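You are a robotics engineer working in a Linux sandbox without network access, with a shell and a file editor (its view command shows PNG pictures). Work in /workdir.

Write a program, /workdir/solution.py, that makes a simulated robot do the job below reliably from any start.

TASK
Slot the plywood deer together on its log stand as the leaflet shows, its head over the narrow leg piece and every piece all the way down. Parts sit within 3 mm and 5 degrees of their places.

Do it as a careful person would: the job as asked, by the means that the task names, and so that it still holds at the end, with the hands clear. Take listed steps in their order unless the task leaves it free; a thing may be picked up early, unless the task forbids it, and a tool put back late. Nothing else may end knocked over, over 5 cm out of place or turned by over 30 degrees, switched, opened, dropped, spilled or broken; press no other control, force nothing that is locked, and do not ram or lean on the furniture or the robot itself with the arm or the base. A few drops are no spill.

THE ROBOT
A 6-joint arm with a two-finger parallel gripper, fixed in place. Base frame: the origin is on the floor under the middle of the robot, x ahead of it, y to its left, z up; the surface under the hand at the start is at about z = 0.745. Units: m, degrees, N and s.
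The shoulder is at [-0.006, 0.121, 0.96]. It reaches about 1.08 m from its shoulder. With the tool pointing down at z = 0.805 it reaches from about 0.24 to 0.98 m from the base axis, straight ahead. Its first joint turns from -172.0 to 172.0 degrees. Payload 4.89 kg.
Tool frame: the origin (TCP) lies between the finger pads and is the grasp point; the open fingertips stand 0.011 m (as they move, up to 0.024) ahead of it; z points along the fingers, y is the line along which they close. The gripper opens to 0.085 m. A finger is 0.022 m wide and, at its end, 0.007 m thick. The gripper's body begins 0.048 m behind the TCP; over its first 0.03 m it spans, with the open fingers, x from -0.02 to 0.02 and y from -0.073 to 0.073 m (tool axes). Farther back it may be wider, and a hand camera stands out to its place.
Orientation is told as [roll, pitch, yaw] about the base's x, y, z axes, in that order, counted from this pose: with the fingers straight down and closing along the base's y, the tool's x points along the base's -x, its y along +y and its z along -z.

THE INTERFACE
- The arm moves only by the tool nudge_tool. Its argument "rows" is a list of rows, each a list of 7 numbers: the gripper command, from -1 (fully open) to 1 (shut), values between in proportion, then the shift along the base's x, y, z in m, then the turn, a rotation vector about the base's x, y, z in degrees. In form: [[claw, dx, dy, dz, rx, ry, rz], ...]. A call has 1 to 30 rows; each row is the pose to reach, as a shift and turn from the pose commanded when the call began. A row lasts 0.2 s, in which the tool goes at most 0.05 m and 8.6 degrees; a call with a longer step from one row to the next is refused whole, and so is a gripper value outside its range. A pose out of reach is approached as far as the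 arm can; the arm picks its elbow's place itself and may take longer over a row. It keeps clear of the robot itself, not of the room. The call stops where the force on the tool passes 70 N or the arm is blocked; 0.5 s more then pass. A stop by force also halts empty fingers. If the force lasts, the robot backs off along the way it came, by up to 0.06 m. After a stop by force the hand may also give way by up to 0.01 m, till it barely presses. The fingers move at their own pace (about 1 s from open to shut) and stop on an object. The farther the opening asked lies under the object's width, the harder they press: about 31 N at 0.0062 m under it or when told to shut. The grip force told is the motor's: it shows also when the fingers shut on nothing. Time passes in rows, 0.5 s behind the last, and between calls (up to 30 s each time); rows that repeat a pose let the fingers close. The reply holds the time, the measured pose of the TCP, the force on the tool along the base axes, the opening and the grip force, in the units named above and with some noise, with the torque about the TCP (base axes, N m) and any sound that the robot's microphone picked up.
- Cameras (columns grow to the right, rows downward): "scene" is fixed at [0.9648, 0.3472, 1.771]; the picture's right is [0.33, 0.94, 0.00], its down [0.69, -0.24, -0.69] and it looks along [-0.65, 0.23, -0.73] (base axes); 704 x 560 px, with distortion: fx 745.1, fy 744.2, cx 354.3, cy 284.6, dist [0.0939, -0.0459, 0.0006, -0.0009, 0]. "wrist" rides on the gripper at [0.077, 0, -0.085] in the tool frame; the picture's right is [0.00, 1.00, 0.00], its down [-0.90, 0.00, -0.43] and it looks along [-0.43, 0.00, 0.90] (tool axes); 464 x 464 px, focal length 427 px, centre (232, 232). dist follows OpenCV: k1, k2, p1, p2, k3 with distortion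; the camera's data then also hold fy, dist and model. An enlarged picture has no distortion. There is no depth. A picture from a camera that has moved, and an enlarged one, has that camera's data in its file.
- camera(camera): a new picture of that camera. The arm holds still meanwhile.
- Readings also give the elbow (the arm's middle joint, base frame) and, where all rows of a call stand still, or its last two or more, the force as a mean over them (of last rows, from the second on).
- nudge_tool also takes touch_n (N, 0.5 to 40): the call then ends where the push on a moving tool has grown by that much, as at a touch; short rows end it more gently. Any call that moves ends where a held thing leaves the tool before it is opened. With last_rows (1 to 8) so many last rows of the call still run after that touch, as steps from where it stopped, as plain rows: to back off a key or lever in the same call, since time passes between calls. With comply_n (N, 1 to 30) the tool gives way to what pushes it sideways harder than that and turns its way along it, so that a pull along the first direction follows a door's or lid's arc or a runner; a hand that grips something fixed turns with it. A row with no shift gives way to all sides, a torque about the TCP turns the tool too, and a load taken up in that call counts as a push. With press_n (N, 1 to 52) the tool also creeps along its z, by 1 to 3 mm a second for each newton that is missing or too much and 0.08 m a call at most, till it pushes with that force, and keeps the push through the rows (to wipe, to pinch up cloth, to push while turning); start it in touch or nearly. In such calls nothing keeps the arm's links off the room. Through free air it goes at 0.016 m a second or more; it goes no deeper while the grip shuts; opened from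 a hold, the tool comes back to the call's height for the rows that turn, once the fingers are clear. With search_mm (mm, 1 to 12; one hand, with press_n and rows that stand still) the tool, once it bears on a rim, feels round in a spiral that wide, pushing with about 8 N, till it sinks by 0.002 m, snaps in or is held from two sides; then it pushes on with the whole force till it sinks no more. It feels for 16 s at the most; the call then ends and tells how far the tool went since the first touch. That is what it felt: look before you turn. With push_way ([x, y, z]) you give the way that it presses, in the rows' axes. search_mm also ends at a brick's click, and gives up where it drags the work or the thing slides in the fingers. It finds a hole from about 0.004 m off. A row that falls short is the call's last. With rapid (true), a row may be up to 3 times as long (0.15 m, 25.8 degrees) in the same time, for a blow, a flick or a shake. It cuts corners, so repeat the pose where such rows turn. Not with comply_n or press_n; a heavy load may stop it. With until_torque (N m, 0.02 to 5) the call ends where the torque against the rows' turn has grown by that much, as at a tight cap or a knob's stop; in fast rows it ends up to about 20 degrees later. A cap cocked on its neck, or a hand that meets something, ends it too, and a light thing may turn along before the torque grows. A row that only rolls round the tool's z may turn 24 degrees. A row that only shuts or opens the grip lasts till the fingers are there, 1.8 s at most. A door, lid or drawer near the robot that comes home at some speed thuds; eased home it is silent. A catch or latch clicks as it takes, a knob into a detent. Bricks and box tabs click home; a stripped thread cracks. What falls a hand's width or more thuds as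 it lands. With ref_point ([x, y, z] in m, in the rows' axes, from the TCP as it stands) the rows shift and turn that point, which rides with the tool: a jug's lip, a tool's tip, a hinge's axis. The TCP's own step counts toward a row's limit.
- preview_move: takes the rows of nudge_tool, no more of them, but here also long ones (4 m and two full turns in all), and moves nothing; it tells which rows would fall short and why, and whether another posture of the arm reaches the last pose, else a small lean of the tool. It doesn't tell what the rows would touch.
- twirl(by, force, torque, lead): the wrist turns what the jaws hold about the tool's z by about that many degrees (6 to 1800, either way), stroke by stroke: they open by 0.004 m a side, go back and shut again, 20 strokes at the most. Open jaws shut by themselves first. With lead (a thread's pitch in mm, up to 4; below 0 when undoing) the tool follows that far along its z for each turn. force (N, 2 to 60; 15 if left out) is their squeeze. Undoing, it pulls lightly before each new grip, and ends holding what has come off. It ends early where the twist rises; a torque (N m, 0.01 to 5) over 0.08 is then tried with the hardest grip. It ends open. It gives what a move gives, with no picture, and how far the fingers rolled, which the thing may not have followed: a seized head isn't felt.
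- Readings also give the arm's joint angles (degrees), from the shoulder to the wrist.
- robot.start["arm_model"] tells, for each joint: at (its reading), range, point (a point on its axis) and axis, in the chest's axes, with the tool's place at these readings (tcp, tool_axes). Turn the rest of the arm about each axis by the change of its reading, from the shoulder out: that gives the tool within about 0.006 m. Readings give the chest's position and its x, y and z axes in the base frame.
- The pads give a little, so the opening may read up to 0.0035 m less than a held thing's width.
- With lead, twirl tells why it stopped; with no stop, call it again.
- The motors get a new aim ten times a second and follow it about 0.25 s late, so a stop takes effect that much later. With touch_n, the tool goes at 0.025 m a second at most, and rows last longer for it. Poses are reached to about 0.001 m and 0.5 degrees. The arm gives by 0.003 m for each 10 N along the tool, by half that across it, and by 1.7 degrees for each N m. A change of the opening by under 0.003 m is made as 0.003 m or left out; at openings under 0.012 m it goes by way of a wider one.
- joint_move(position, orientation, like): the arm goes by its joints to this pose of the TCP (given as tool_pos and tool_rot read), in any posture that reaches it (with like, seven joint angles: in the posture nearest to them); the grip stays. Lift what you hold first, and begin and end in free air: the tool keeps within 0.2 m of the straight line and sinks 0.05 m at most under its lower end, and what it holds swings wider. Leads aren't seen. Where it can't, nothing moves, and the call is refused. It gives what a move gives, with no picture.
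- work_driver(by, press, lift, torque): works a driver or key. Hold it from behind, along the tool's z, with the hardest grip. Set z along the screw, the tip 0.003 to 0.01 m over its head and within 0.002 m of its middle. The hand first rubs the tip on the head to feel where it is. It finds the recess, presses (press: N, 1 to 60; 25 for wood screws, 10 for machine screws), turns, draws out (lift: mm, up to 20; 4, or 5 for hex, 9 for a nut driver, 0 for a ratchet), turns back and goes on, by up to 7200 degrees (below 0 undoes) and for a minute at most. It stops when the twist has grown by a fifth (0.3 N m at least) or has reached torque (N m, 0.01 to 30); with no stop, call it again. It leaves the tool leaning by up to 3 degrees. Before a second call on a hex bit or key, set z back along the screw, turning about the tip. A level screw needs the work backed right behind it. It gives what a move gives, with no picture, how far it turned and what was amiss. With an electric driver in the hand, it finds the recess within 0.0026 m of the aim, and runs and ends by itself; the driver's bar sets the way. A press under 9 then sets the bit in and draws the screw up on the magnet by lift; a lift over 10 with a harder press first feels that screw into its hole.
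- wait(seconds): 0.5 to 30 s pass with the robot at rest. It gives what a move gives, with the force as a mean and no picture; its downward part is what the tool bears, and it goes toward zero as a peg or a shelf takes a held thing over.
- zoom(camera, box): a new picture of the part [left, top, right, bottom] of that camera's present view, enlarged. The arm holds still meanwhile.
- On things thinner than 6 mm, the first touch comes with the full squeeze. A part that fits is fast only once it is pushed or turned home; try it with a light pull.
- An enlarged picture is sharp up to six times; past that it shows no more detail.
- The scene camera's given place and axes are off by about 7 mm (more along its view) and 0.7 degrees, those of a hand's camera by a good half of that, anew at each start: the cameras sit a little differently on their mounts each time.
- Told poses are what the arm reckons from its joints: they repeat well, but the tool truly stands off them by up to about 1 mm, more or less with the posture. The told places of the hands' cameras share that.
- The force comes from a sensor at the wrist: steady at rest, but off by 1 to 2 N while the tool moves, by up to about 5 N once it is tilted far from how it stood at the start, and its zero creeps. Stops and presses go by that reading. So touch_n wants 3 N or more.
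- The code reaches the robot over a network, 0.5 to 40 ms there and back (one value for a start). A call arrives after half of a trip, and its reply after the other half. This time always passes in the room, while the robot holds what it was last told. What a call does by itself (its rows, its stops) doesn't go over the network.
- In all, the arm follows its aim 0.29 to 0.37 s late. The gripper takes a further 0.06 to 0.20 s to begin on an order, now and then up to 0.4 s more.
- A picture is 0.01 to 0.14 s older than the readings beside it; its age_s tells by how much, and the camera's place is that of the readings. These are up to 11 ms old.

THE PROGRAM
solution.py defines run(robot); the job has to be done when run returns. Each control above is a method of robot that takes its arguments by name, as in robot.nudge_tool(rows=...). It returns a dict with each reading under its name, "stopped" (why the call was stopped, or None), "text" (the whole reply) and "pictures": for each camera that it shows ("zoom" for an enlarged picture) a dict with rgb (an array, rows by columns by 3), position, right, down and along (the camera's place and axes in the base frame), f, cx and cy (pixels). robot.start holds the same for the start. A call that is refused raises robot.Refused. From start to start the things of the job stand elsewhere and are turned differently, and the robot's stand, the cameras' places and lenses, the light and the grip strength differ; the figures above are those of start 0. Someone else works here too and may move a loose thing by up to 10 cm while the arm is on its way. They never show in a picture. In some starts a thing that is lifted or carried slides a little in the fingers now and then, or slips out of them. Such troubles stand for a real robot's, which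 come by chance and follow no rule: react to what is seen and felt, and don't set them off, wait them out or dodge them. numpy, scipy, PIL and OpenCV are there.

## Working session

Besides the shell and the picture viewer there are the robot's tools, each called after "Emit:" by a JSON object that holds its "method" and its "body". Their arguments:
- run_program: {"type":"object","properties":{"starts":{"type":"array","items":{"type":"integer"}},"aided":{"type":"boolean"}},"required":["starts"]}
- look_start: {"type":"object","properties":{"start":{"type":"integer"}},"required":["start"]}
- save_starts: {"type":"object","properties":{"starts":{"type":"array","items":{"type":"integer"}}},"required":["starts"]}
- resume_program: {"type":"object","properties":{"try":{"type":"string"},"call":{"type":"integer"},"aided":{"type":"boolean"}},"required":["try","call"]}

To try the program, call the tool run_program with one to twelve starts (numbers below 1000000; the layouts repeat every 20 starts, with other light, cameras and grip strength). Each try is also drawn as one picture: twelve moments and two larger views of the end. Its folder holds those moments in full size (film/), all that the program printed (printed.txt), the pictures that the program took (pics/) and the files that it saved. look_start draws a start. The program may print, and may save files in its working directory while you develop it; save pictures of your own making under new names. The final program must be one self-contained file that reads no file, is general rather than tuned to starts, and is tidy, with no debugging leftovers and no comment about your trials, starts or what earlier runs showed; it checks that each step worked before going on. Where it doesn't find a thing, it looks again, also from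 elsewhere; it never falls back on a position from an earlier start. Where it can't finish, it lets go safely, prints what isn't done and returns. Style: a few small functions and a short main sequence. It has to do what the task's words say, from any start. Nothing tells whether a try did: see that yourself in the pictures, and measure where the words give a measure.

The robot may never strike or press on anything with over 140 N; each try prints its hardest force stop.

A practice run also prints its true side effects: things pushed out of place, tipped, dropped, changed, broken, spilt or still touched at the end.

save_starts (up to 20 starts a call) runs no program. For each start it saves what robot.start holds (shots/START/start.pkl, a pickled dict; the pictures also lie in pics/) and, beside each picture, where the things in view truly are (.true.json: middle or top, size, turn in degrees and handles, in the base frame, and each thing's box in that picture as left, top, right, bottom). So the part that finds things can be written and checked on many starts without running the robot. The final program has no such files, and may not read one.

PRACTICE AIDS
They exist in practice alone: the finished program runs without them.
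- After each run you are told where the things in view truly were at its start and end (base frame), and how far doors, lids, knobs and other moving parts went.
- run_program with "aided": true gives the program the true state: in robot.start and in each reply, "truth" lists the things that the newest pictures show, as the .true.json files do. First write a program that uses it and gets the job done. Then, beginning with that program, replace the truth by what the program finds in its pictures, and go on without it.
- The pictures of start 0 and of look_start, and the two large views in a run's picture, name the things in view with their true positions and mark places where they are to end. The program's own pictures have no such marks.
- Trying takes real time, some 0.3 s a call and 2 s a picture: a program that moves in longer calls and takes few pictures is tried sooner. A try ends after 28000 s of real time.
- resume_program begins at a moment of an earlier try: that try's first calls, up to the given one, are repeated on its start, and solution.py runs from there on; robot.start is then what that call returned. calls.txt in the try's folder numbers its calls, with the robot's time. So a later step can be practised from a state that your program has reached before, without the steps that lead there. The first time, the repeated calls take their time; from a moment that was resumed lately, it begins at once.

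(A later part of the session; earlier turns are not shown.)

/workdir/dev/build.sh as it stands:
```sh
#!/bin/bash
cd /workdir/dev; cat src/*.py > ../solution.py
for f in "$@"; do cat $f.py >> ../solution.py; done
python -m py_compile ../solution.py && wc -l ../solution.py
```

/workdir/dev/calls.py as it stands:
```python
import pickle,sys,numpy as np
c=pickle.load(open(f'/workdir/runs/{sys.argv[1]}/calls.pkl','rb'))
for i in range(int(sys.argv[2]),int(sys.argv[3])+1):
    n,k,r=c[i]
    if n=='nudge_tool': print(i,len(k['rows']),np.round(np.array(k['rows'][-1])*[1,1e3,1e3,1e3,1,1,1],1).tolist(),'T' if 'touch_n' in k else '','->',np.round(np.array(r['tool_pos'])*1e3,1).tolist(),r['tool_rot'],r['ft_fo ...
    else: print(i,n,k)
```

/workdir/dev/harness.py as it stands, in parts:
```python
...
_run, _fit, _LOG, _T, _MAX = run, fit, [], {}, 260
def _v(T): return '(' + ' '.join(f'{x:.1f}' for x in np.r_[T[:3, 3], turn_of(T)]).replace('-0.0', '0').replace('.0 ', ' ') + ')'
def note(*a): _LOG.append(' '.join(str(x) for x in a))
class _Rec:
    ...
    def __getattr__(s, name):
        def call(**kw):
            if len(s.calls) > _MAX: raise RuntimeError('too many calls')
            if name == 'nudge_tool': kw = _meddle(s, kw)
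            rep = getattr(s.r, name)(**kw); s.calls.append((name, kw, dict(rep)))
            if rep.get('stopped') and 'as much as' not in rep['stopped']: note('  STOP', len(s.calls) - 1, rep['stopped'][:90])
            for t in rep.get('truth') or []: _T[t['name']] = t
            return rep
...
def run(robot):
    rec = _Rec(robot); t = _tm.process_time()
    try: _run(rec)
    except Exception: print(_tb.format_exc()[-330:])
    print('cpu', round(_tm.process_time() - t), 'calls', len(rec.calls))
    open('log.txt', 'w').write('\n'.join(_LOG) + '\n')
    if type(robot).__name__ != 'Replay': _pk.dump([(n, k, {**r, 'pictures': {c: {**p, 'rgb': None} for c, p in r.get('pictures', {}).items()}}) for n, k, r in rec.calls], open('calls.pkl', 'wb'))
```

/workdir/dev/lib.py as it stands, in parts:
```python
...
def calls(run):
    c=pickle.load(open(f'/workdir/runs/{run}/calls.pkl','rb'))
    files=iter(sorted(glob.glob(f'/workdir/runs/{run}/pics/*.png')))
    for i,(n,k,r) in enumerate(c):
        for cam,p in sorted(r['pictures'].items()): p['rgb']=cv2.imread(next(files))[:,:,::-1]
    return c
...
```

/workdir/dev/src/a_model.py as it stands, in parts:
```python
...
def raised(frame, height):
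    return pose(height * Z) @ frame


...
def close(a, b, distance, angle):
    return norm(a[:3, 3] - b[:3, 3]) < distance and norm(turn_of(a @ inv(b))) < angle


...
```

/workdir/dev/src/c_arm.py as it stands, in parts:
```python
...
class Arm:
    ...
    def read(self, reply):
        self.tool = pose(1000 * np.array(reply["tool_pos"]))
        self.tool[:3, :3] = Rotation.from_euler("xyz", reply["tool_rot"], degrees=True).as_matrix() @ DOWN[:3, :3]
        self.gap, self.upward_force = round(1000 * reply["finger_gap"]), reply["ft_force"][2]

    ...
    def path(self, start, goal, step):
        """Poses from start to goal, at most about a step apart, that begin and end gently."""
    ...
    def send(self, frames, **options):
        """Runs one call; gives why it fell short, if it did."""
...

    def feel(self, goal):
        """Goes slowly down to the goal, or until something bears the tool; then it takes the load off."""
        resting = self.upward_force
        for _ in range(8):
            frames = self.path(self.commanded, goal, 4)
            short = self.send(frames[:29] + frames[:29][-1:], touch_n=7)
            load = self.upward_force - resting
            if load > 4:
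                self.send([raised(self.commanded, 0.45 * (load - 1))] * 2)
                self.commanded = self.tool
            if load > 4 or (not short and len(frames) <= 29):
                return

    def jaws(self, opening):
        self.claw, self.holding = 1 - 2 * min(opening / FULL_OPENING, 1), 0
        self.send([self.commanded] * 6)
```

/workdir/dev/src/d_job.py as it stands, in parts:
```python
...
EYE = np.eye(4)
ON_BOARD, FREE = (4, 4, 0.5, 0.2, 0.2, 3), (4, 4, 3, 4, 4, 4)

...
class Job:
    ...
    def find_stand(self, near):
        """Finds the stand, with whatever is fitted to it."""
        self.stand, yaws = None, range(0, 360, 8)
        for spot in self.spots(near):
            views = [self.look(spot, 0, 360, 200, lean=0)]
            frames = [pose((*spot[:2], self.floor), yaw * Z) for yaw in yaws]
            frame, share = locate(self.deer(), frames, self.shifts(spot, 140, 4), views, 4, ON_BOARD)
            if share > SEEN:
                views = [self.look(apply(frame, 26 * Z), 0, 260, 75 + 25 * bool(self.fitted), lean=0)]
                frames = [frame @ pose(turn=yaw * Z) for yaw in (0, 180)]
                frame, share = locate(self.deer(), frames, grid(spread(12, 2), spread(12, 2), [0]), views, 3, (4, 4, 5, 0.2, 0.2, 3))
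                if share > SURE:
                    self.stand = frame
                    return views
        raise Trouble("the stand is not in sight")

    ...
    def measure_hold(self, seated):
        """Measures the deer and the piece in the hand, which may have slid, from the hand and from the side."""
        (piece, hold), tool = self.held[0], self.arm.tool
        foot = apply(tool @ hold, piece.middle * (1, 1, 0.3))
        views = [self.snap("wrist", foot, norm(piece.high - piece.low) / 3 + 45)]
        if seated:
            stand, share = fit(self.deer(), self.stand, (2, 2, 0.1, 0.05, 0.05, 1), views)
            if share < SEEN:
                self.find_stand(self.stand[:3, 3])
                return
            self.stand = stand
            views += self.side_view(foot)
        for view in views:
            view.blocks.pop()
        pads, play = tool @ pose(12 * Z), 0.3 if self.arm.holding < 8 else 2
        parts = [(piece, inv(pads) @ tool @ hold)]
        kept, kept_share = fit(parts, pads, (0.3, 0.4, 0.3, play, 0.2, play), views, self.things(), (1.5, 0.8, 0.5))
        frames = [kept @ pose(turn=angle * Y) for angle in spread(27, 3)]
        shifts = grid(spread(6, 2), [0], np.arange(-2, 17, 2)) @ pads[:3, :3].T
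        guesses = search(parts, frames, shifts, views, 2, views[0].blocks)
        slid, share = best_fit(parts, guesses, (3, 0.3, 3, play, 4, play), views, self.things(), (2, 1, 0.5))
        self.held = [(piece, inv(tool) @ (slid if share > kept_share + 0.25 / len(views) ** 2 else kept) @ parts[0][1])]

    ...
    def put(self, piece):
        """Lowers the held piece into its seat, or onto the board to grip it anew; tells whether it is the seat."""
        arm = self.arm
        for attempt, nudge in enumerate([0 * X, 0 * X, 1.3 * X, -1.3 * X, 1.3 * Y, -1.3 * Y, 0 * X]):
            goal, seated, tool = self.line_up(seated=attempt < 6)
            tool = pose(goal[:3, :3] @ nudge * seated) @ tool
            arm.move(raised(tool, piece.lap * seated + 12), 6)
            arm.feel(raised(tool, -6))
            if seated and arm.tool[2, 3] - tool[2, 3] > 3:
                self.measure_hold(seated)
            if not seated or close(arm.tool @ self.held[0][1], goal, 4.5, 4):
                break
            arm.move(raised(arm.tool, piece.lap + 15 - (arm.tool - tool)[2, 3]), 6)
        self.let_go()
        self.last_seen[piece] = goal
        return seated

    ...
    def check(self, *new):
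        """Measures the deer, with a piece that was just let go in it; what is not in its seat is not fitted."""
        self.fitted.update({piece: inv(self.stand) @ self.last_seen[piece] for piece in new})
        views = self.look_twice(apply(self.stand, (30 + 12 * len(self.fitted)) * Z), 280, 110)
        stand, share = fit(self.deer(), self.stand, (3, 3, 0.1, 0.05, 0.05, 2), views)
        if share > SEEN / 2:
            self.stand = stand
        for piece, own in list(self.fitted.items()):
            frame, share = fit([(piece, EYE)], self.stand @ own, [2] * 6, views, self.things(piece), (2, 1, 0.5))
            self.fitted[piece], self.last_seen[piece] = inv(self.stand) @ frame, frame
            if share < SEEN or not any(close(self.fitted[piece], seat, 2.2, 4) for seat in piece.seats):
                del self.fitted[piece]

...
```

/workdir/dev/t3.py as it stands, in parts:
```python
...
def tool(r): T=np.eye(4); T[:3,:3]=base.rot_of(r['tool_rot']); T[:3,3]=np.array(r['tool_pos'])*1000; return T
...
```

```bash
cd /workdir
cd dev; python calls.py 020_start8 61 71 | cut -c1-150; python calls.py 020_start8 142 152 | cut -c1-150; ls -la --time-style=full-iso ../runs/020_start8/pics | sed -n '4,24p' | cut -c30-
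```

```text
61 4 [1.0, 0.9, -0.0, -9.7, 0.1, 0.3, -0.1]  -> [333.4, 679.5, 852.0] [0.3, -0.3, 89.9] [-0.8, -0.3, 0.1] 6.0  []
62 14 [1.0, 0.1, -0.1, -31.9, -0.1, -0.0, 0.0] T -> [333.7, 680.1, 825.9] [0.2, -0.3, 89.9] [-0.3, 0.9, 1.1] 6.0 stopped in row 13: t []
63 4 [1.0, 0.0, -0.8, -5.7, -0.2, 0.1, 0.0] T -> [333.8, 679.6, 825.9] [0.4, -0.3, 89.9] [-0.5, 0.8, 1.2] 6.0 stopped in row 4: th []
64 4 [1.0, -0.1, -0.3, -5.7, -0.2, -0.1, 0.0] T -> [333.8, 679.6, 825.9] [0.4, -0.3, 89.9] [-0.1, 1.1, 1.3] 6.0 stopped in row 4: th []
65 4 [1.0, -0.1, -0.3, -5.7, -0.2, -0.1, 0.0] T -> [333.8, 679.7, 825.9] [0.4, -0.3, 89.9] [-0.5, 1.0, 1.0] 6.0 stopped in row 4: th []
66 4 [1.0, -0.1, -0.4, -5.7, -0.2, -0.1, 0.0] T -> [333.8, 679.7, 825.9] [0.4, -0.3, 89.9] [-0.3, 1.1, 1.2] 6.0 stopped in row 4: th []
67 4 [1.0, -0.1, -0.4, -5.7, -0.2, -0.1, 0.0] T -> [333.9, 679.7, 825.9] [0.4, -0.3, 89.9] [-0.5, 1.3, 1.2] 6.0 stopped in row 4: th []
68 4 [1.0, -0.2, -0.4, -5.7, -0.2, -0.1, 0.0] T -> [333.9, 679.7, 825.9] [0.4, -0.3, 89.9] [-0.2, 1.1, 1.1] 6.0 stopped in row 4: th []
69 4 [1.0, -0.2, -0.4, -5.7, -0.2, -0.1, 0.0] T -> [333.9, 679.8, 825.9] [0.4, -0.3, 89.9] [-0.2, 1.2, 1.0] 6.0 stopped in row 4: th []
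70 6 [0.5, 0.0, 0.0, 0.0, 0.0, 0.0, 0.0]  -> [333.9, 679.8, 825.9] [0.4, -0.3, 89.9] [-0.4, 0.8, 0.5] 20.0  []
71 7 [0.5, 0.4, -0.3, 55.0, 0.0, 0.0, 0.0]  -> [334.8, 678.8, 880.8] [0.4, -0.3, 89.9] [-0.8, 0.2, -0.1] 20.0  []
142 4 [1.0, 1.0, 1.3, -10.6, -0.1, 0.2, 0.0]  -> [356.9, 680.7, 948.5] [-0.1, -0.6, 90.0] [-0.8, -0.5, 0.7] 6.0  []
143 18 [1.0, 0.1, -0.1, -40.1, -0.1, 0.0, 0.0] T -> [358.6, 680.3, 913.0] [0.0, -0.3, 90.0] [-0.5, 0.2, 1.5] 6.0 stopped in row 18: t []
144 4 [1.0, -1.4, 0.2, -4.9, -0.1, 0.1, 0.1] T -> [358.4, 681.2, 913.1] [0.0, -0.3, 90.0] [-0.5, -0.2, 2.0] 6.0 stopped in row 4: th []
145 4 [1.0, -1.2, -0.7, -5.0, -0.1, 0.1, 0.1] T -> [358.3, 681.0, 913.1] [0.0, -0.3, 90.0] [-0.1, 0.6, 2.3] 6.0 stopped in row 4: th []
146 4 [1.0, -1.1, -0.5, -5.0, -0.1, 0.1, 0.1] T -> [358.5, 681.1, 913.1] [0.0, -0.3, 90.0] [-0.3, 0.4, 1.6] 6.0 stopped in row 4: th []
147 4 [1.0, -1.3, -0.6, -5.0, -0.1, 0.1, 0.1] T -> [358.3, 680.9, 913.1] [0.0, -0.3, 90.0] [0.5, 0.3, 2.0] 6.0 stopped in row 4: th []
148 4 [1.0, -1.1, -0.4, -5.0, -0.1, 0.1, 0.1] T -> [358.2, 680.8, 913.2] [0.0, -0.3, 90.0] [0.2, -0.3, 1.9] 6.0 stopped in row 4: th []
149 4 [1.0, -1.0, -0.3, -5.1, -0.1, 0.1, 0.1] T -> [358.4, 681.1, 913.2] [0.0, -0.3, 90.0] [0.8, -0.9, 1.4] 6.0 stopped in row 4: th []
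150 4 [1.0, -1.2, -0.6, -5.1, -0.1, 0.1, 0.1] T -> [358.2, 680.7, 913.1] [-0.1, -0.4, 90.0] [0.3, -0.5, 1.6] 6.0 stopped in row 4: th []
151 6 [0.5, 0.0, 0.0, 0.0, 0.0, 0.0, 0.0]  -> [358.2, 680.4, 912.0] [-0.1, -0.4, 90.0] [-0.1, -0.5, 0.7] 20.0  []
152 7 [0.5, -0.1, -0.6, 54.2, 0.0, 0.0, 0.0]  -> [358.0, 680.2, 966.7] [-0.1, -0.4, 90.0] [-0.6, 0.5, 0.0] 20.0  []
75 1970-01-01 00:00:00.000000000 +0000 000_scene.json
79 1970-01-01 00:00:00.000000000 +0000 000_scene.png
97 1970-01-01 00:00:00.000000000 +0000 000_wrist.json
40 1970-01-01 00:00:00.000000000 +0000 000_wrist.png
96 1970-01-01 00:00:00.000000000 +0000 001_zoom.json
65 1970-01-01 00:00:00.000000000 +0000 001_zoom.png
98 1970-01-01 00:00:00.000000000 +0000 005_zoom.json
13 1970-01-01 00:00:00.000000000 +0000 005_zoom.png
97 1970-01-01 00:00:00.000000000 +0000 007_zoom.json
73 1970-01-01 00:00:00.000000000 +0000 007_zoom.png
98 1970-01-01 00:00:00.000000000 +0000 010_zoom.json
36 1970-01-01 00:00:00.000000000 +0000 010_zoom.png
00 1970-01-01 00:00:00.000000000 +0000 012_zoom.json
54 1970-01-01 00:00:00.000000000 +0000 012_zoom.png
95 1970-01-01 00:00:00.000000000 +0000 016_zoom.json
71 1970-01-01 00:00:00.000000000 +0000 016_zoom.png
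99 1970-01-01 00:00:00.000000000 +0000 019_zoom.json
41 1970-01-01 00:00:00.000000000 +0000 019_zoom.png
95 1970-01-01 00:00:00.000000000 +0000 022_zoom.json
16 1970-01-01 00:00:00.000000000 +0000 022_zoom.png
01 1970-01-01 00:00:00.000000000 +0000 024_zoom.json
```

View /workdir/runs/020_start8/film.png

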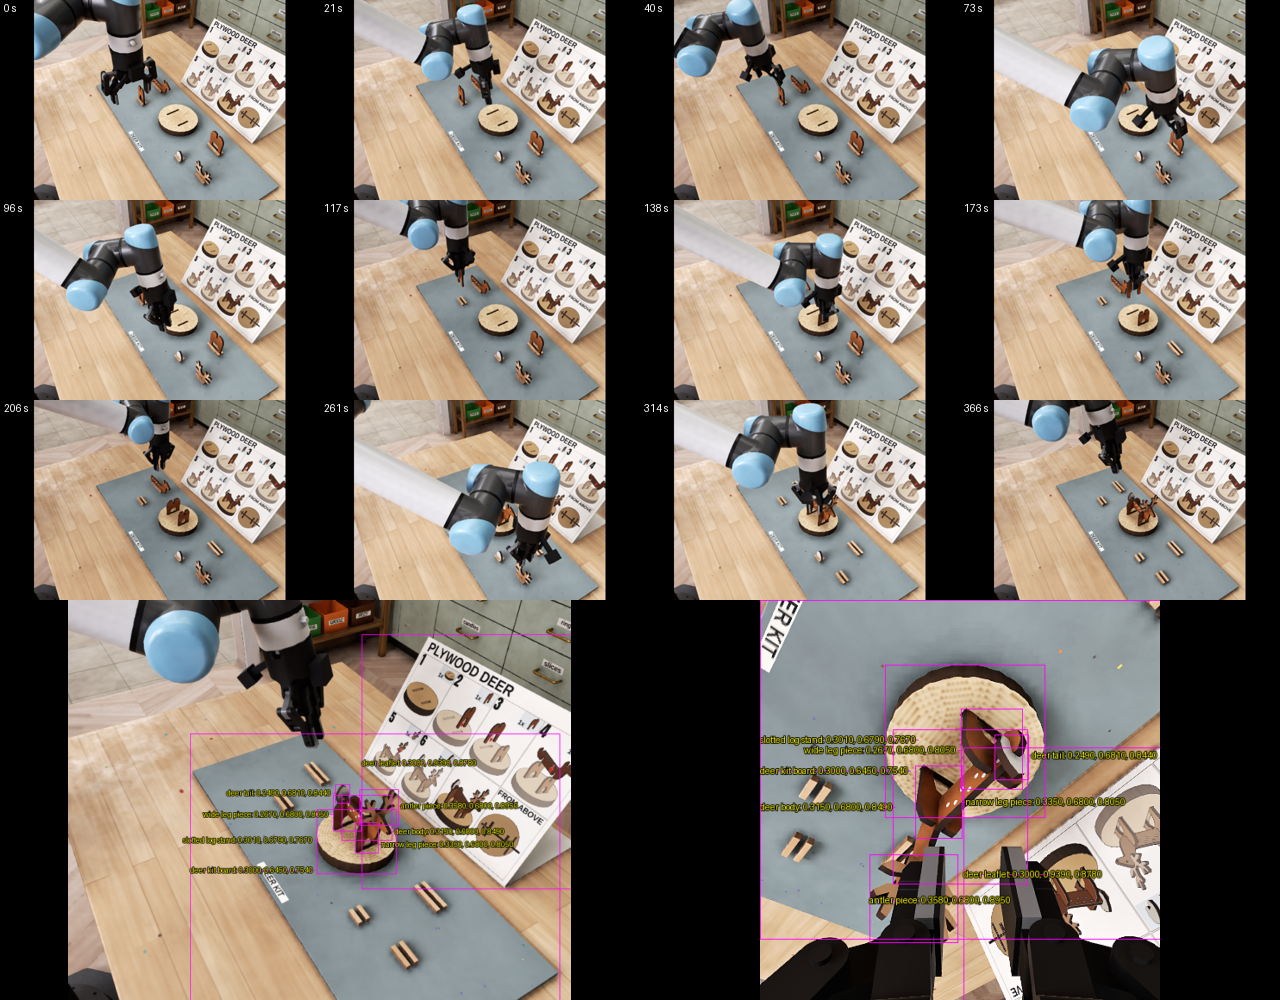

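```bash
cd /workdir/dev && python - <<'E'
p='src/c_arm.py'; s=open(p).read()
a=s.index("    def feel("); b=s.index("    def jaws")
s=s[:a]+'''    def feel(self, goal):
        """Goes slowly to the goal, past chamfers that give way, until something bears the tool."""
        for _ in range(8):
            before, frames = self.tool, self.path(self.commanded, goal, 4)[:29]
            self.send(frames + frames[-1:], touch_n=6)
            if close(self.tool, goal, 2, 2) or close(self.tool, before, 0.5, 2):
                return

'''+s[b:]
s=s.replace('''        self.gap, self.upward_force = round(1000 * reply["finger_gap"]), reply["ft_force"][2]''','''        self.gap = round(1000 * reply["finger_gap"])''')
open(p,'w').write(s)
p='src/d_job.py'; s=open(p).read()
s=s.replace("arm.feel(raised(tool, -6))","arm.feel(raised(tool, -1 if seated else -4))")
s=s.replace("(2, 2, 0.1, 0.05, 0.05, 1)","(2, 2, 0.1, 0.01, 0.01, 1)").replace("(3, 3, 0.1, 0.05, 0.05, 2)","(3, 3, 0.1, 0.01, 0.01, 2)").replace("(4, 4, 5, 0.2, 0.2, 3)","(4, 4, 5, 0.01, 0.01, 3)").replace("(4, 4, 0.5, 0.2, 0.2, 3)","(4, 4, 0.5, 0.01, 0.01, 3)")
open(p,'w').write(s)
p='harness.py'; s=open(p).read()
s=s.replace("rep = getattr(s.r, name)(**kw);","t0 = _tm.time(); rep = getattr(s.r, name)(**kw); _W[name + kw.get('camera', '')] = round(_W.get(name + kw.get('camera', ''), 0) + _tm.time() - t0, 1);")
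s=s.replace("def _v(T)","_W = {}\ndef _v(T)").replace("'calls', len(rec.calls))","'calls', len(rec.calls)); note(_W)")
open(p,'w').write(s)
E
./build.sh harness
```

```text
921 ../solution.py
```

Emit:
{"method": "run_program", "body": {"starts": [2,3,4,19]}}

```text
start 2: the program ran to its end; ended at 211 s after 99 calls; force stops 0; side effects: none; picture: runs/021_start2/film.png
truly, at the start (base frame, m): narrow leg piece middle [0.03, 0.715, 0.793], turned 0.0 degrees; wide leg piece middle [0.37, 0.82, 0.793], turned 0.0 degrees; deer body middle [0.0, 0.82, 0.791], turned 0.0 degrees; antler piece middle [0.435, 0.715, 0.784], turned 0.0 degrees; deer tail middle [0.34, 0.695, 0.773], turned 0.0 degrees
truly, at the end (base frame, m): narrow leg piece middle [0.234, 0.78, 0.805], turned 90.0 degrees; wide leg piece middle [0.166, 0.78, 0.805], turned -90.0 degrees; deer body middle [0.0, 0.82, 0.791], turned 0.0 degrees; antler piece middle [0.435, 0.715, 0.784], turned 0.0 degrees; deer tail middle [0.34, 0.695, 0.773], turned 0.0 degrees; slotted log stand middle [0.2, 0.779, 0.767], turned 0.0 degrees; deer kit board middle [0.2, 0.745, 0.754], turned 0.0 degrees; deer leaflet middle [0.2, 1.035, 0.878], turned 0.0 degrees
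wide leg piece: it slipped out of the fingers
wide leg piece: it slipped out of the fingers
ob.let_go()
    ~~~~~~~~~~^^
  File "solution.py", line 829, in let_go
    self.arm.move(self.arm.tool @ pose(-55 * Z), 15)
    ~~~~~~~~~~~~~^^^^^^^^^^^^^^^^^^^^^^^^^^^^^^^^^^^
  File "solution.py", line 482, in move
    raise Trouble(f"the arm did not arrive ({short})")
<run_path>.Trouble: the arm did not arrive (out of reach)

cpu 18 calls 100

start 3: the program ran to its end; ended at 315 s after 156 calls; force stops 0; side effects: none; picture: runs/021_start3/film.png
truly, at the start (base frame, m): narrow leg piece middle [0.18, 0.665, 0.793], turned 0.0 degrees; wide leg piece middle [0.52, 0.77, 0.793], turned 0.0 degrees; deer body middle [0.15, 0.77, 0.791], turned 0.0 degrees; antler piece middle [0.585, 0.665, 0.784], turned 0.0 degrees; deer tail middle [0.49, 0.645, 0.773], turned 0.0 degrees
truly, at the end (base frame, m): narrow leg piece middle [0.384, 0.73, 0.805], turned 90.0 degrees; wide leg piece middle [0.316, 0.729, 0.805], turned -90.0 degrees; deer body middle [0.365, 0.73, 0.849], turned 0.0 degrees; antler piece middle [0.407, 0.73, 0.895], turned 90.0 degrees; deer tail middle [0.298, 0.729, 0.844], turned 90.0 degrees; slotted log stand middle [0.35, 0.729, 0.767], turned 0.0 degrees; deer kit board middle [0.35, 0.695, 0.754], turned 0.0 degrees; deer leaflet middle [0.359, 0.996, 0.878], turned 0.0 degrees
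not done: []
cpu 28 calls 157

start 4: the program ran to its end; ended at 358 s after 175 calls; force stops 0; side effects: none; picture: runs/021_start4/film.png
truly, at the start (base frame, m): narrow leg piece middle [0.03, 0.615, 0.793], turned 0.0 degrees; wide leg piece middle [0.37, 0.72, 0.793], turned 0.0 degrees; deer body middle [0.0, 0.72, 0.791], turned 0.0 degrees; antler piece middle [0.435, 0.615, 0.784], turned 0.0 degrees; deer tail middle [0.34, 0.595, 0.773], turned 0.0 degrees; slotted log stand middle [0.2, 0.679, 0.767], turned 0.0 degrees; deer kit board middle [0.2, 0.645, 0.754], turned 0.0 degrees
truly, at the end (base frame, m): narrow leg piece middle [0.234, 0.68, 0.805], turned 90.0 degrees; wide leg piece middle [0.165, 0.68, 0.805], turned -90.0 degrees; deer body middle [0.214, 0.68, 0.849], turned 0.0 degrees; antler piece middle [0.256, 0.68, 0.895], turned -90.0 degrees; deer tail middle [0.148, 0.68, 0.845], turned 89.0 degrees; slotted log stand middle [0.2, 0.679, 0.767], turned 0.0 degrees; deer kit board middle [0.2, 0.645, 0.754], turned 0.0 degrees; deer leaflet middle [0.179, 0.942, 0.878], turned 1.0 degrees
narrow leg piece: it slipped out of the fingers
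not done: []
cpu 33 calls 176

start 19: the program ran to its end; ended at 338 s after 164 calls; force stops 0; side effects: none; picture: runs/021_start19/film.png
truly, at the start (base frame, m): narrow leg piece middle [0.13, 0.715, 0.793], turned 0.0 degrees; wide leg piece middle [0.47, 0.82, 0.793], turned 0.0 degrees; deer body middle [0.1, 0.82, 0.791], turned 0.0 degrees; antler piece middle [0.535, 0.715, 0.784], turned 0.0 degrees; deer tail middle [0.44, 0.695, 0.773], turned 0.0 degrees
truly, at the end (base frame, m): narrow leg piece middle [0.334, 0.779, 0.805], turned 90.0 degrees; wide leg piece middle [0.266, 0.78, 0.805], turned 90.0 degrees; deer body middle [0.315, 0.78, 0.849], turned 0.0 degrees; antler piece middle [0.357, 0.779, 0.895], turned -90.0 degrees; deer tail middle [0.248, 0.78, 0.845], turned 90.0 degrees; slotted log stand middle [0.3, 0.779, 0.767], turned 0.0 degrees; deer kit board middle [0.3, 0.745, 0.754], turned 0.0 degrees; deer leaflet middle [0.285, 1.041, 0.878], turned 1.0 degrees
not done: []
cpu 33 calls 165
```

```bash
cd /workdir; tail -qn1 runs/021_*/log.txt
```

```text
{'zoomscene': 10.3, 'nudge_tool': 274.9, 'zoomwrist': 50.6}
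{'zoomscene': 4.7, 'nudge_tool': 166.5, 'zoomwrist': 34.8}
{'zoomscene': 9.3, 'nudge_tool': 261.5, 'zoomwrist': 41.6}
{'zoomscene': 11.6, 'nudge_tool': 288.3, 'zoomwrist': 51.8}
```

```bash
cd /workdir && cat dev/src/a_model.py dev/src/b_vision.py
```

```text
"""Slots the plywood deer together on its log stand.

Things are found by laying models of their edges on the camera pictures. Each piece is picked up,
measured in the hand over its slot, lowered by touch, let go and measured again.
Lengths are in mm, angles in degrees, poses are 4x4 frames, and a solid is a (plate, frame) pair.
"""
from functools import lru_cache
from itertools import product

import cv2
import numpy as np
from numpy.linalg import inv, norm
from scipy.spatial.transform import Rotation

X, Y, Z = np.eye(3)


class Trouble(Exception):
    """A step did not work."""


# ---------------------------------------------------------------- geometry

def pose(at=(0, 0, 0), turn=(0, 0, 0)):
    frame = np.eye(4)
    frame[:3, :3] = Rotation.from_rotvec(turn, degrees=True).as_matrix()
    frame[:3, 3] = at
    return frame


def turn_of(frame):
    return Rotation.from_matrix(frame[:3, :3]).as_rotvec(degrees=True)


def apply(frame, points):
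    return points @ frame[:3, :3].T + frame[:3, 3]


def unit(v):
    return v / np.maximum(norm(v, axis=-1, keepdims=True), 1e-9)


def raised(frame, height):
    return pose(height * Z) @ frame


def carried(frame, solids):
    return [(plate, frame @ own) for plate, own in solids]


def close(a, b, distance, angle):
    return norm(a[:3, 3] - b[:3, 3]) < distance and norm(turn_of(a @ inv(b))) < angle


def grid(*axes):
    return np.stack(np.meshgrid(*axes, indexing="ij"), -1).reshape(-1, len(axes)).astype(float)


def spread(reach, step):
    return np.arange(-(reach // step), reach // step + 1) * step


def mirrored(half):
    return half + [(-x, z) for x, z in reversed(half) if x]


def rectangle(x0, x1, z0, z1):
    return [(x0, z0), (x1, z0), (x1, z1), (x0, z1)]


def along(outline, step):
    """Points along a closed outline in the x-z plane, and the outline's direction at each."""
    points, ways = [], []
    corners = np.insert(np.array(outline, float), 1, 0, axis=1)
    for a, b in zip(corners, np.roll(corners, -1, 0)):
        count = int(norm(b - a) / step + 0.5)
        points += [a + (b - a) * (k + 0.5) / count for k in range(count)]
        ways += [unit(b - a)] * count
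    return np.array(points), np.array(ways)


class Plate:
    """A flat solid: a counter-clockwise outline in its x-z plane, with a thickness along y."""

    def __init__(self, outline, thick=6.0, step=1.0):
        self.half = thick / 2
        self.corners = np.insert(np.array(outline, float), 1, 0, axis=1)
        self.sides = np.roll(self.corners, -1, 0) - self.corners
        self.rim, self.ways = along(outline, step)
        self.hull = np.concatenate([self.corners + y * Y for y in (-self.half, self.half)])
        self.low, self.high = self.hull.min(0), self.hull.max(0)
        self.middle = (self.low + self.high) / 2
        face = grid(np.arange(self.low[0], self.high[0], 5 * step), [0], np.arange(self.low[2], self.high[2], 5 * step))
        face = np.concatenate([face[self.hides(face, 1e6 * Y)], self.rim[::3], self.corners])
        self.cloud = np.concatenate([face + y * Y for y in (-self.half, self.half)])

    def edges(self, eye):
        """Points on the edges turned to the eye, their directions, and which way is lighter (0: unknown)."""
        out = np.cross(Y, self.ways)
        side_seen = np.sum(out * (eye - self.rim), 1) > 0
        found = []
        for s in (-1, 1):
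            face_seen = s * eye[1] > self.half + 0.05 * norm(eye)
            lighter = (-out if face_seen else s * Y) * side_seen[:, None]
            keep = side_seen | face_seen
            points = self.rim + 0.02 * out + s * self.half * Y
            found.append((points[keep], self.ways[keep], lighter[keep]))
        out = unit(np.cross(Y, self.sides))
        side_seen = np.sum(out * (eye - self.corners), 1) > 0
        keep = side_seen != np.roll(side_seen, 1)
        bulge = unit(out + np.roll(out, 1, 0))[keep]
        for y in np.linspace(-0.7, 0.7, 6) * self.half:
            found.append((self.corners[keep] + 0.02 * bulge + y * Y, np.tile(Y, (len(bulge), 1)), bulge))
        return [np.concatenate(column) for column in zip(*found)]

    def hides(self, points, eye):
        """Whether the plate lies between each point and the eye."""
        def cross(a, b):
            return a[..., 0] * b[..., 2] - a[..., 2] * b[..., 0]
        ray = eye - points + 1e-7
        slab = (np.array([[-1], [1]]) * (self.half - 0.005) - points[:, 1]) / ray[:, 1]
        enter, leave = np.clip(np.sort(slab, 0), 0, 1)[:, :, None]
        gap, slant = self.corners - points[:, None], cross(ray[:, None], self.sides) + 1e-12
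        t, s = cross(gap, self.sides) / slant, cross(gap, ray[:, None]) / slant
        ahead = (s >= 0) & (s < 1) & (t > enter)
        return (leave > enter)[:, 0] & ((ahead.sum(1) % 2 == 1) | (ahead & (t < leave)).any(1))


def box(x0, x1, y0, y1, z0, z1):
    return Plate(rectangle(x0, x1, z0, z1), abs(y1 - y0), step=3), pose((y0 + y1) / 2 * Y)


def cloud_of(solids):
    return np.concatenate([apply(frame, plate.cloud) for plate, frame in solids])


def lowest(solids):
    return min(apply(frame, plate.hull)[:, 2].min() for plate, frame in solids)


def clashes(solids, points, margin):
    """Whether any of the points lies in the box round one of the solids."""
    for plate, frame in solids:
        local = apply(inv(frame), points)
        if np.all((local > plate.low - margin) & (local < plate.high + margin), 1).any():
            return True
    return False


# ---------------------------------------------------------------- the hand and the kit

DOWN, ABOUT, FLAT = pose(turn=180 * Y), pose(turn=180 * Z), pose(turn=90 * X)
PAD, FULL_OPENING = 11, 85


def fingertip(gap):
    """How far the fingertips stand ahead of the tool's origin at this opening."""
    return 24.2 - (gap / 2 - 4) ** 2 / 112


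@lru_cache(None)
def hand(gap):
    """The hand as boxes in the tool frame; the first six are the fingers."""
    tip, g, solids = fingertip(gap), gap / 2, []
    for s in (-1, 1):
        solids += [box(-PAD, PAD, s * g, s * (g + 7), tip - 38, tip),
                   box(-7, 7, s * (g + 7), s * (g + 13), tip - 42, tip - 5),
                   box(-14, 14, s * g, s * (g + 32), tip - 58, tip - 40)]
    return solids + [box(-19, 19, -73, 73, -92, tip - 55), box(-38, 38, -40, 40, -150, -92),
                     box(60, 95, -15, 15, -115, -80), box(35, 70, -15, 15, -125, -100),
                     box(-45, 45, -45, 45, -300, -150)]


def face_grips(x, z):
    """Grips on the two faces, from above, as (tool in the piece's frame, width held)."""
    return [(pose((x, 0, z), lean * Y) @ DOWN @ pose(-fingertip(6) * Z), 6) for lean in (0, -12, 12, -24, 24)]


def edge_grips(x, z, slant, width):
    """Grips across the edges, for a piece that lies on a face; the pads reach nearly to its underside."""
    grips = []
    for lean, side in product((45, 35, 55, 0), (1, -1)):
        tool = pose(turn=slant * Y) @ pose(turn=side * (lean - 90) * X) @ DOWN @ pose(turn=90 * Z)
        corner = np.array([x, -2.2 * side, z])
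        uphill = np.sign(round(side * tool[1, 0], 3)) * tool[:3, 0]
        tool[:3, 3] = corner + PAD * uphill - fingertip(width) * tool[:3, 2]
        grips.append((tool, width))
    return grips


class Piece(Plate):
    """A piece, with its seat in the stand's frame, how far its slots overlap there, and its holder's length."""

    def __init__(self, name, outline, seat, lap, holder, grip, pinches):
        super().__init__(outline)
        self.name, self.lap = name, lap
        self.crosswise = self.middle[0] == 0
        self.seats = [pose(seat, yaw * Z) for yaw in ((90, -90) if self.crosswise else (0,))]
        self.holder = Plate(rectangle(-holder / 2, holder / 2, 0, 10), 23)
        grips = face_grips(*grip) + [g for pinch in pinches for g in edge_grips(*pinch)]
        self.grips = [(tool @ flip, width) for tool, width in grips for flip in (np.eye(4), ABOUT)]


class Log(Plate):
    """The stand. Its bark is ragged, so it is known by its slots: the short one is on the +x side."""

    def __init__(self):
        super().__init__([(72 * np.cos(a), 72 * np.sin(a)) for a in np.arange(24) * np.pi / 12], 24.8)
        slots = [along(rectangle(x - 3.2, x + 3.2, -z, z), 1.0) for x, z in ((34, 22.3), (-34, 27.3))]
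        self.rim, self.ways = [np.concatenate(column) for column in zip(*slots)]

    def edges(self, eye):
        return self.rim + self.half * Y, self.ways, np.cross(Y, self.ways)


LOG = (Log(), raised(FLAT, 12.4))
NARROW = Piece("narrow leg piece", mirrored([
    (0, 40), (7, 36), (11, 22), (11, 0), (22, 0), (22, 66), (16, 78), (5.2, 78), (3.2, 75), (3.2, 62)]),
    seat=(34, 0, 12), lap=14, holder=52, grip=(0, 35), pinches=[(0, 45, 0, 44), (0, 60, 0, 44), (0, 32, 0, 44)])
WIDE = Piece("wide leg piece", mirrored([
    (0, 40), (9, 36), (16, 22), (16, 0), (27, 0), (27, 30), (29, 56), (26, 69), (17, 78), (5.2, 78), (3.2, 75),
    (3.2, 62)]),
    seat=(-34, 0, 12), lap=14, holder=62, grip=(0, 35), pinches=[(0, 55, 0, 58), (0, 24, 0, 54)])
BODY = Piece("body", [
    (-54, 0), (-39.2, 0), (-37.2, 3), (-37.2, 16), (-30.8, 16), (-30.8, 3), (-28.8, 0), (28.8, 0), (30.8, 3),
    (30.8, 16), (37.2, 16), (37.2, 3), (39.2, 0), (44, 0), (55, 7), (62, 22), (68, 48), (90, 51), (94, 55.5),
    (92, 60), (72, 73), (66, 75), (61.7, 75), (60.2, 72.7), (60.2, 63), (53.8, 63), (53.8, 72.7), (52.3, 75),
    (48, 75), (44, 68), (42, 44), (36, 34), (26, 32), (-47.3, 32), (-48.8, 29.7), (-48.8, 22), (-55.2, 22),
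    (-55.2, 29.7), (-56.7, 32), (-60, 32), (-65, 24), (-64, 10)],
    seat=(0, 0, 58), lap=32, holder=79, grip=(12, 14),
    pinches=[(68.6, 57.6, 4.8, 51), (12, 16, 90, 32), (-15, 16, 90, 32)])
ANTLERS = Piece("antlers", mirrored([
    (3.2, 10), (3.2, 2.3), (4.7, 0), (12, 0), (14, 12), (26, 13), (34, 22), (23, 23), (14, 20), (17, 31), (27, 35),
    (36, 44), (33, 48), (24, 41), (28, 58), (23, 60), (17, 43), (13, 53), (8, 51), (11, 37), (6, 25), (0, 24)]),
    seat=(57, 0, 111), lap=22, holder=41, grip=(0, 24.5), pinches=[(0, 44, 0, 72), (0, 22, 0, 68)])
TAIL = Piece("tail", mirrored([(3.2, 9), (3.2, 2.3), (4.7, 0), (10, 0), (13, 12), (12, 23), (7, 33), (0, 39)]),
             seat=(-52, 0, 71), lap=19, holder=31, grip=(0, 21.5), pinches=[(0, 17.5, 0, 25.5), (0, 12, 0, 26)])
PIECES = [NARROW, WIDE, BODY, ANTLERS, TAIL]
BOARD_SIZE, BOARD_TOP = np.array([740, 310]), 754
LEAFLET = (Plate(rectangle(-420, 420, 0, 290), 2, step=4), pose((0, 178, -9), -15 * X))


# ---------------------------------------------------------------- seeing

LIGHTNESS = np.float32([1.3, 0.3, 0])  # the burnt edges differ most from the faces in red


class View:
    """A picture, its camera, and the solids of the robot that may stand in the way."""

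    def __init__(self, picture, blocks=()):
        self.rgb = picture["rgb"].astype(np.float32)
        self.size = np.array(self.rgb.shape[1::-1])
        self.f, self.centre = picture["f"], np.array([picture["cx"], picture["cy"]]) - 0.5
        self.camera = pose(1000 * np.array(picture["position"]))
        axes = np.stack([picture["right"], picture["down"], picture["along"]], 1)
        self.camera[:3, :3] = Rotation.from_matrix(axes).as_matrix()
        self.blocks, self.slopes = list(blocks), {}

    def project(self, points, camera=None):
        local = apply(inv(self.camera if camera is None else camera), points)
        return self.centre + self.f * local[..., :2] / np.maximum(local[..., 2:], 1)

    def scale(self, points):
        return self.f / norm(points - self.camera[:3, 3], axis=-1)

    def gradients(self, blur):
        if blur not in self.slopes:
            soft = cv2.GaussianBlur(self.rgb, (0, 0), blur)
            self.slopes[blur] = [blur * cv2.Sobel(soft, -1, *way, scale=1 / 8) for way in ((1, 0), (0, 1))]
        return self.slopes[blur]

    def edges(self, parts, others, every=1):
        """The parts' unhidden edge points, their pixels, the way across the edge and its expected sign."""
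        eye, found = self.camera[:3, 3], []
        for plate, frame in parts:
            points, ways, lighter = [column[::every] for column in plate.edges(apply(inv(frame), eye))]
            found.append((apply(frame, points), ways @ frame[:3, :3].T, lighter @ frame[:3, :3].T))
        points, ways, lighter = [np.concatenate(column) for column in zip(*found)]
        keep = np.abs(np.sum(ways * unit(eye - points), 1)) < 0.985
        for plate, frame in parts + others:
            keep[keep] = ~plate.hides(apply(inv(frame), points[keep]), apply(inv(frame), eye))
        points, pixels = points[keep], self.project(points[keep])
        across = unit(self.project(points + ways[keep]) - pixels)[:, ::-1] * (1, -1)
        return points, pixels, across, np.sign(np.sum((self.project(points + lighter[keep]) - pixels) * across, 1))

    def trace(self, parts, others, reach):
        """Pairs each visible model point with the best picture edge within reach across it."""
        points, pixels, across, sign = self.edges(parts, others + self.blocks)
        inside = np.all((pixels > 4) & (pixels < self.size - 5), 1)
        points, pixels, across, sign = points[inside], pixels[inside], across[inside], sign[inside, None]
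        if not len(points):
            return points, pixels, across, inside[inside]
        span = max(reach * np.median(self.scale(points)), 2.5)
        steps = np.linspace(-span, span, 41)
        lines = (pixels[:, None] + steps[:, None] * across[:, None]).astype(np.float32)
        gx, gy = [cv2.remap(g, lines, None, cv2.INTER_CUBIC) for g in self.gradients(max(1, int(span / 10)))]
        nx, ny = across.T[:, :, None, None]
        slope, skew = gx * nx + gy * ny, norm(gx * ny - gy * nx, axis=2)
        strength = np.where(sign == 0, norm(slope, axis=2), sign * (slope @ LIGHTNESS))
        before, here, after = strength[:, :-2], strength[:, 1:-1], strength[:, 2:]
        peak = (here >= before) & (here > after) & (here > np.maximum(4, 2 * skew[:, 1:-1]))
        merit = peak * np.sqrt(np.abs(here)) * (1 - 0.6 * np.abs(steps[1:-1]) / span)
        shift = steps[1:-1] + span / 40 * (before - after) / np.minimum(before - 2 * here + after, -1e-6)
        shift = shift[np.arange(len(points)), merit.argmax(1)]
        return points, pixels + shift[:, None] * across, across, peak.any(1)

    def evidence(self, reach):
        """How strong an edge lies within reach (pixels) of each pixel, for 16 directions; signed, then unsigned."""
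        gx, gy = self.gradients(max(1, int(reach / 3)))
        signed, unsigned = [], []
        disc = cv2.getStructuringElement(cv2.MORPH_ELLIPSE, (2 * int(reach) + 1,) * 2)
        for angle in np.arange(16) * np.pi / 8:
            nx, ny = float(np.cos(angle)), float(np.sin(angle))
            slope, skew = gx * nx + gy * ny, norm(gx * ny - gy * nx, axis=2)
            signed.append(slope @ LIGHTNESS - 2 * skew)
            unsigned.append(norm(slope, axis=2) - 2 * skew)
        maps = np.array([cv2.GaussianBlur(cv2.dilate(np.clip(m / 14, 0, 1), disc), (0, 0), reach / 2) for m in signed + unsigned])
        maps[:, [0, -1]], maps[:, :, [0, -1]] = 0.3, 0.3
        return maps


def fit(parts, frame, slack, views, others=(), reaches=(3, 1.5, 0.8, 0.4), mount_slack=()):
    """Moves a rigid group of solids until its edges lie on the pictures' edges.

    slack is how far it may be off along and about its own axes; with mount_slack the cameras move too.
    Gives the frame and the share of its edges that the pictures bear out; a poor picture weighs most.
    """
    slack, told = np.array([*slack, *mount_slack], float), [view.camera for view in views]
    state = np.zeros(len(slack))

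    def cameras(x):
        return [camera @ pose(x[6:9], x[9:]) for camera in told] if mount_slack else told

    def errors(x):
        moved = frame @ pose(x[:3], x[3:6]) @ inv(now)
        return [(np.sum((view.project(apply(moved, points), camera) - pixels) * across, 1) / view.scale(points))[seen]
                for view, camera, (points, pixels, across, seen) in zip(views, cameras(x), traces)]

    for reach in reaches:
        now = frame @ pose(state[:3], state[3:6])
        traces = [view.trace(carried(now, parts), list(others), reach) for view in views]
        error = np.concatenate(errors(state))
        jacobian = np.stack([np.concatenate(errors(state + d)) - error for d in 1e-3 * np.eye(len(state))], 1) / 1e-3
        for width in (0.6, 0.4, 0.3, 0.2, 0.2):
            weighted = jacobian.T / ((width * reach) ** 2 + error ** 2) / 6
            step = np.linalg.solve(weighted @ jacobian + np.diag(slack ** -2), weighted @ error + state / slack ** 2)
            state, error = state - step, error - jacobian @ step
        for view, camera in zip(views, cameras(state)):
            view.camera = camera
    agreeing = np.array([np.sum(np.abs(error) < 0.8 * reaches[-1]) + 0.1 for error in errors(state)])
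    return frame @ pose(state[:3], state[3:6]), 1 / np.mean([max(len(trace[0]), 40) for trace in traces] / agreeing)


def search(parts, frames, shifts, views, step, others=()):
    """The likeliest poses among all the frames moved by all the shifts, which lie a step apart."""
    scores = np.zeros((len(frames), len(shifts)), np.float32)
    every = 1 + sum(len(plate.rim) for plate, _ in parts) // 70
    for view in views:
        maps, back = view.evidence(max(1.5, 0.6 * step * view.scale(frames[0][:3, 3]))), inv(view.camera)
        offsets = (shifts @ back[:3, :3].T).T.astype(np.float32)[:, None]
        for score, frame in zip(scores, frames):
            points, _, across, sign = view.edges(carried(frame, parts), list(others), every)
            kind = np.round(np.arctan2(across[:, 1], across[:, 0]) * 8 / np.pi) + 8 * (sign < 0)
            kind = (kind % 16 + 16 * (sign == 0)).astype(np.int32)[:, None]
            x, y, z = apply(back, points).T.astype(np.float32)[:, :, None] + offsets
            column, row = [np.clip(float(view.f) * v / z + float(c + 0.5), 0, n - 1).astype(np.int32)
                           for v, c, n in zip((x, y), view.centre, view.size.tolist())]
            score += maps.ravel()[(kind * maps.shape[1] + row) * maps.shape[2] + column].sum(0) / (len(points) + 8)
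    best = []
    for index in np.argsort(-scores, axis=None)[:2000]:
        frame = pose(shifts[index % len(shifts)]) @ frames[index // len(shifts)]
        if not any(close(frame, other, 2.1 * step, 4 * step) for other in best):
            best.append(frame)
        if len(best) == 8:
            break
    return best


def best_fit(parts, guesses, *how):
    return max((fit(parts, guess, *how) for guess in guesses), key=lambda found: found[1])


def locate(parts, frames, shifts, views, step, slack, others=()):
    """Searches, then fits the likeliest poses; gives the best frame and its share."""
    reaches = (step, step / 2, step / 4, max(step / 8, 0.4))
    return best_fit(parts, search(parts, frames, shifts, views, step), slack, views, others, reaches)


def find_board(view, middle):
    """The frame of the cool-coloured board on the warm table, y pointing away from the robot, and its warmest spot."""
    soft, cell = cv2.GaussianBlur(view.rgb, (0, 0), 1.5), 5
    warmth = np.clip((soft[..., 0] - soft[..., 2]) / (soft.sum(2) + 30), -0.05, 0.15)
    axis = spread(1300, cell)
    ground, best = grid(axis, axis, [0]), (-np.inf,)
    for yaw in range(0, 180, 3):
        frame = pose((*middle[:2], BOARD_TOP), yaw * Z)
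        pixels = view.project(apply(frame, ground)).reshape(len(axis), -1, 2).astype(np.float32)
        plan = cv2.remap(np.dstack([warmth, np.ones_like(warmth)]), pixels, None, cv2.INTER_LINEAR)
        inner, outer = [cv2.boxFilter(plan, -1, (BOARD_SIZE[::-1] + rim) // cell, normalize=False) for rim in (0, 60)]
        contrast = (outer - inner)[..., 0] / ((outer - inner)[..., 1] + 600) - inner[..., 0] / (inner[..., 1] + 1)
        contrast[inner[..., 1] < 0.7 * BOARD_SIZE.prod() / cell ** 2] = -1
        if contrast.max() > best[0]:
            spot = ground[contrast.argmax()]
            blobs = cv2.blur(plan[..., 0], (22, 22)).ravel() - np.any(np.abs(ground - spot)[:, :2] > BOARD_SIZE / 2 - 65, 1)
            best = contrast.max(), frame @ pose(spot), apply(frame, ground[blobs.argmax()])
    contrast, board, blob = best
    if contrast < 0.03:
        raise Trouble("the kit's board is not in sight")
    return board if board[:3, 1] @ (board[:3, 3] - middle) > 0 else board @ ABOUT, blob
```

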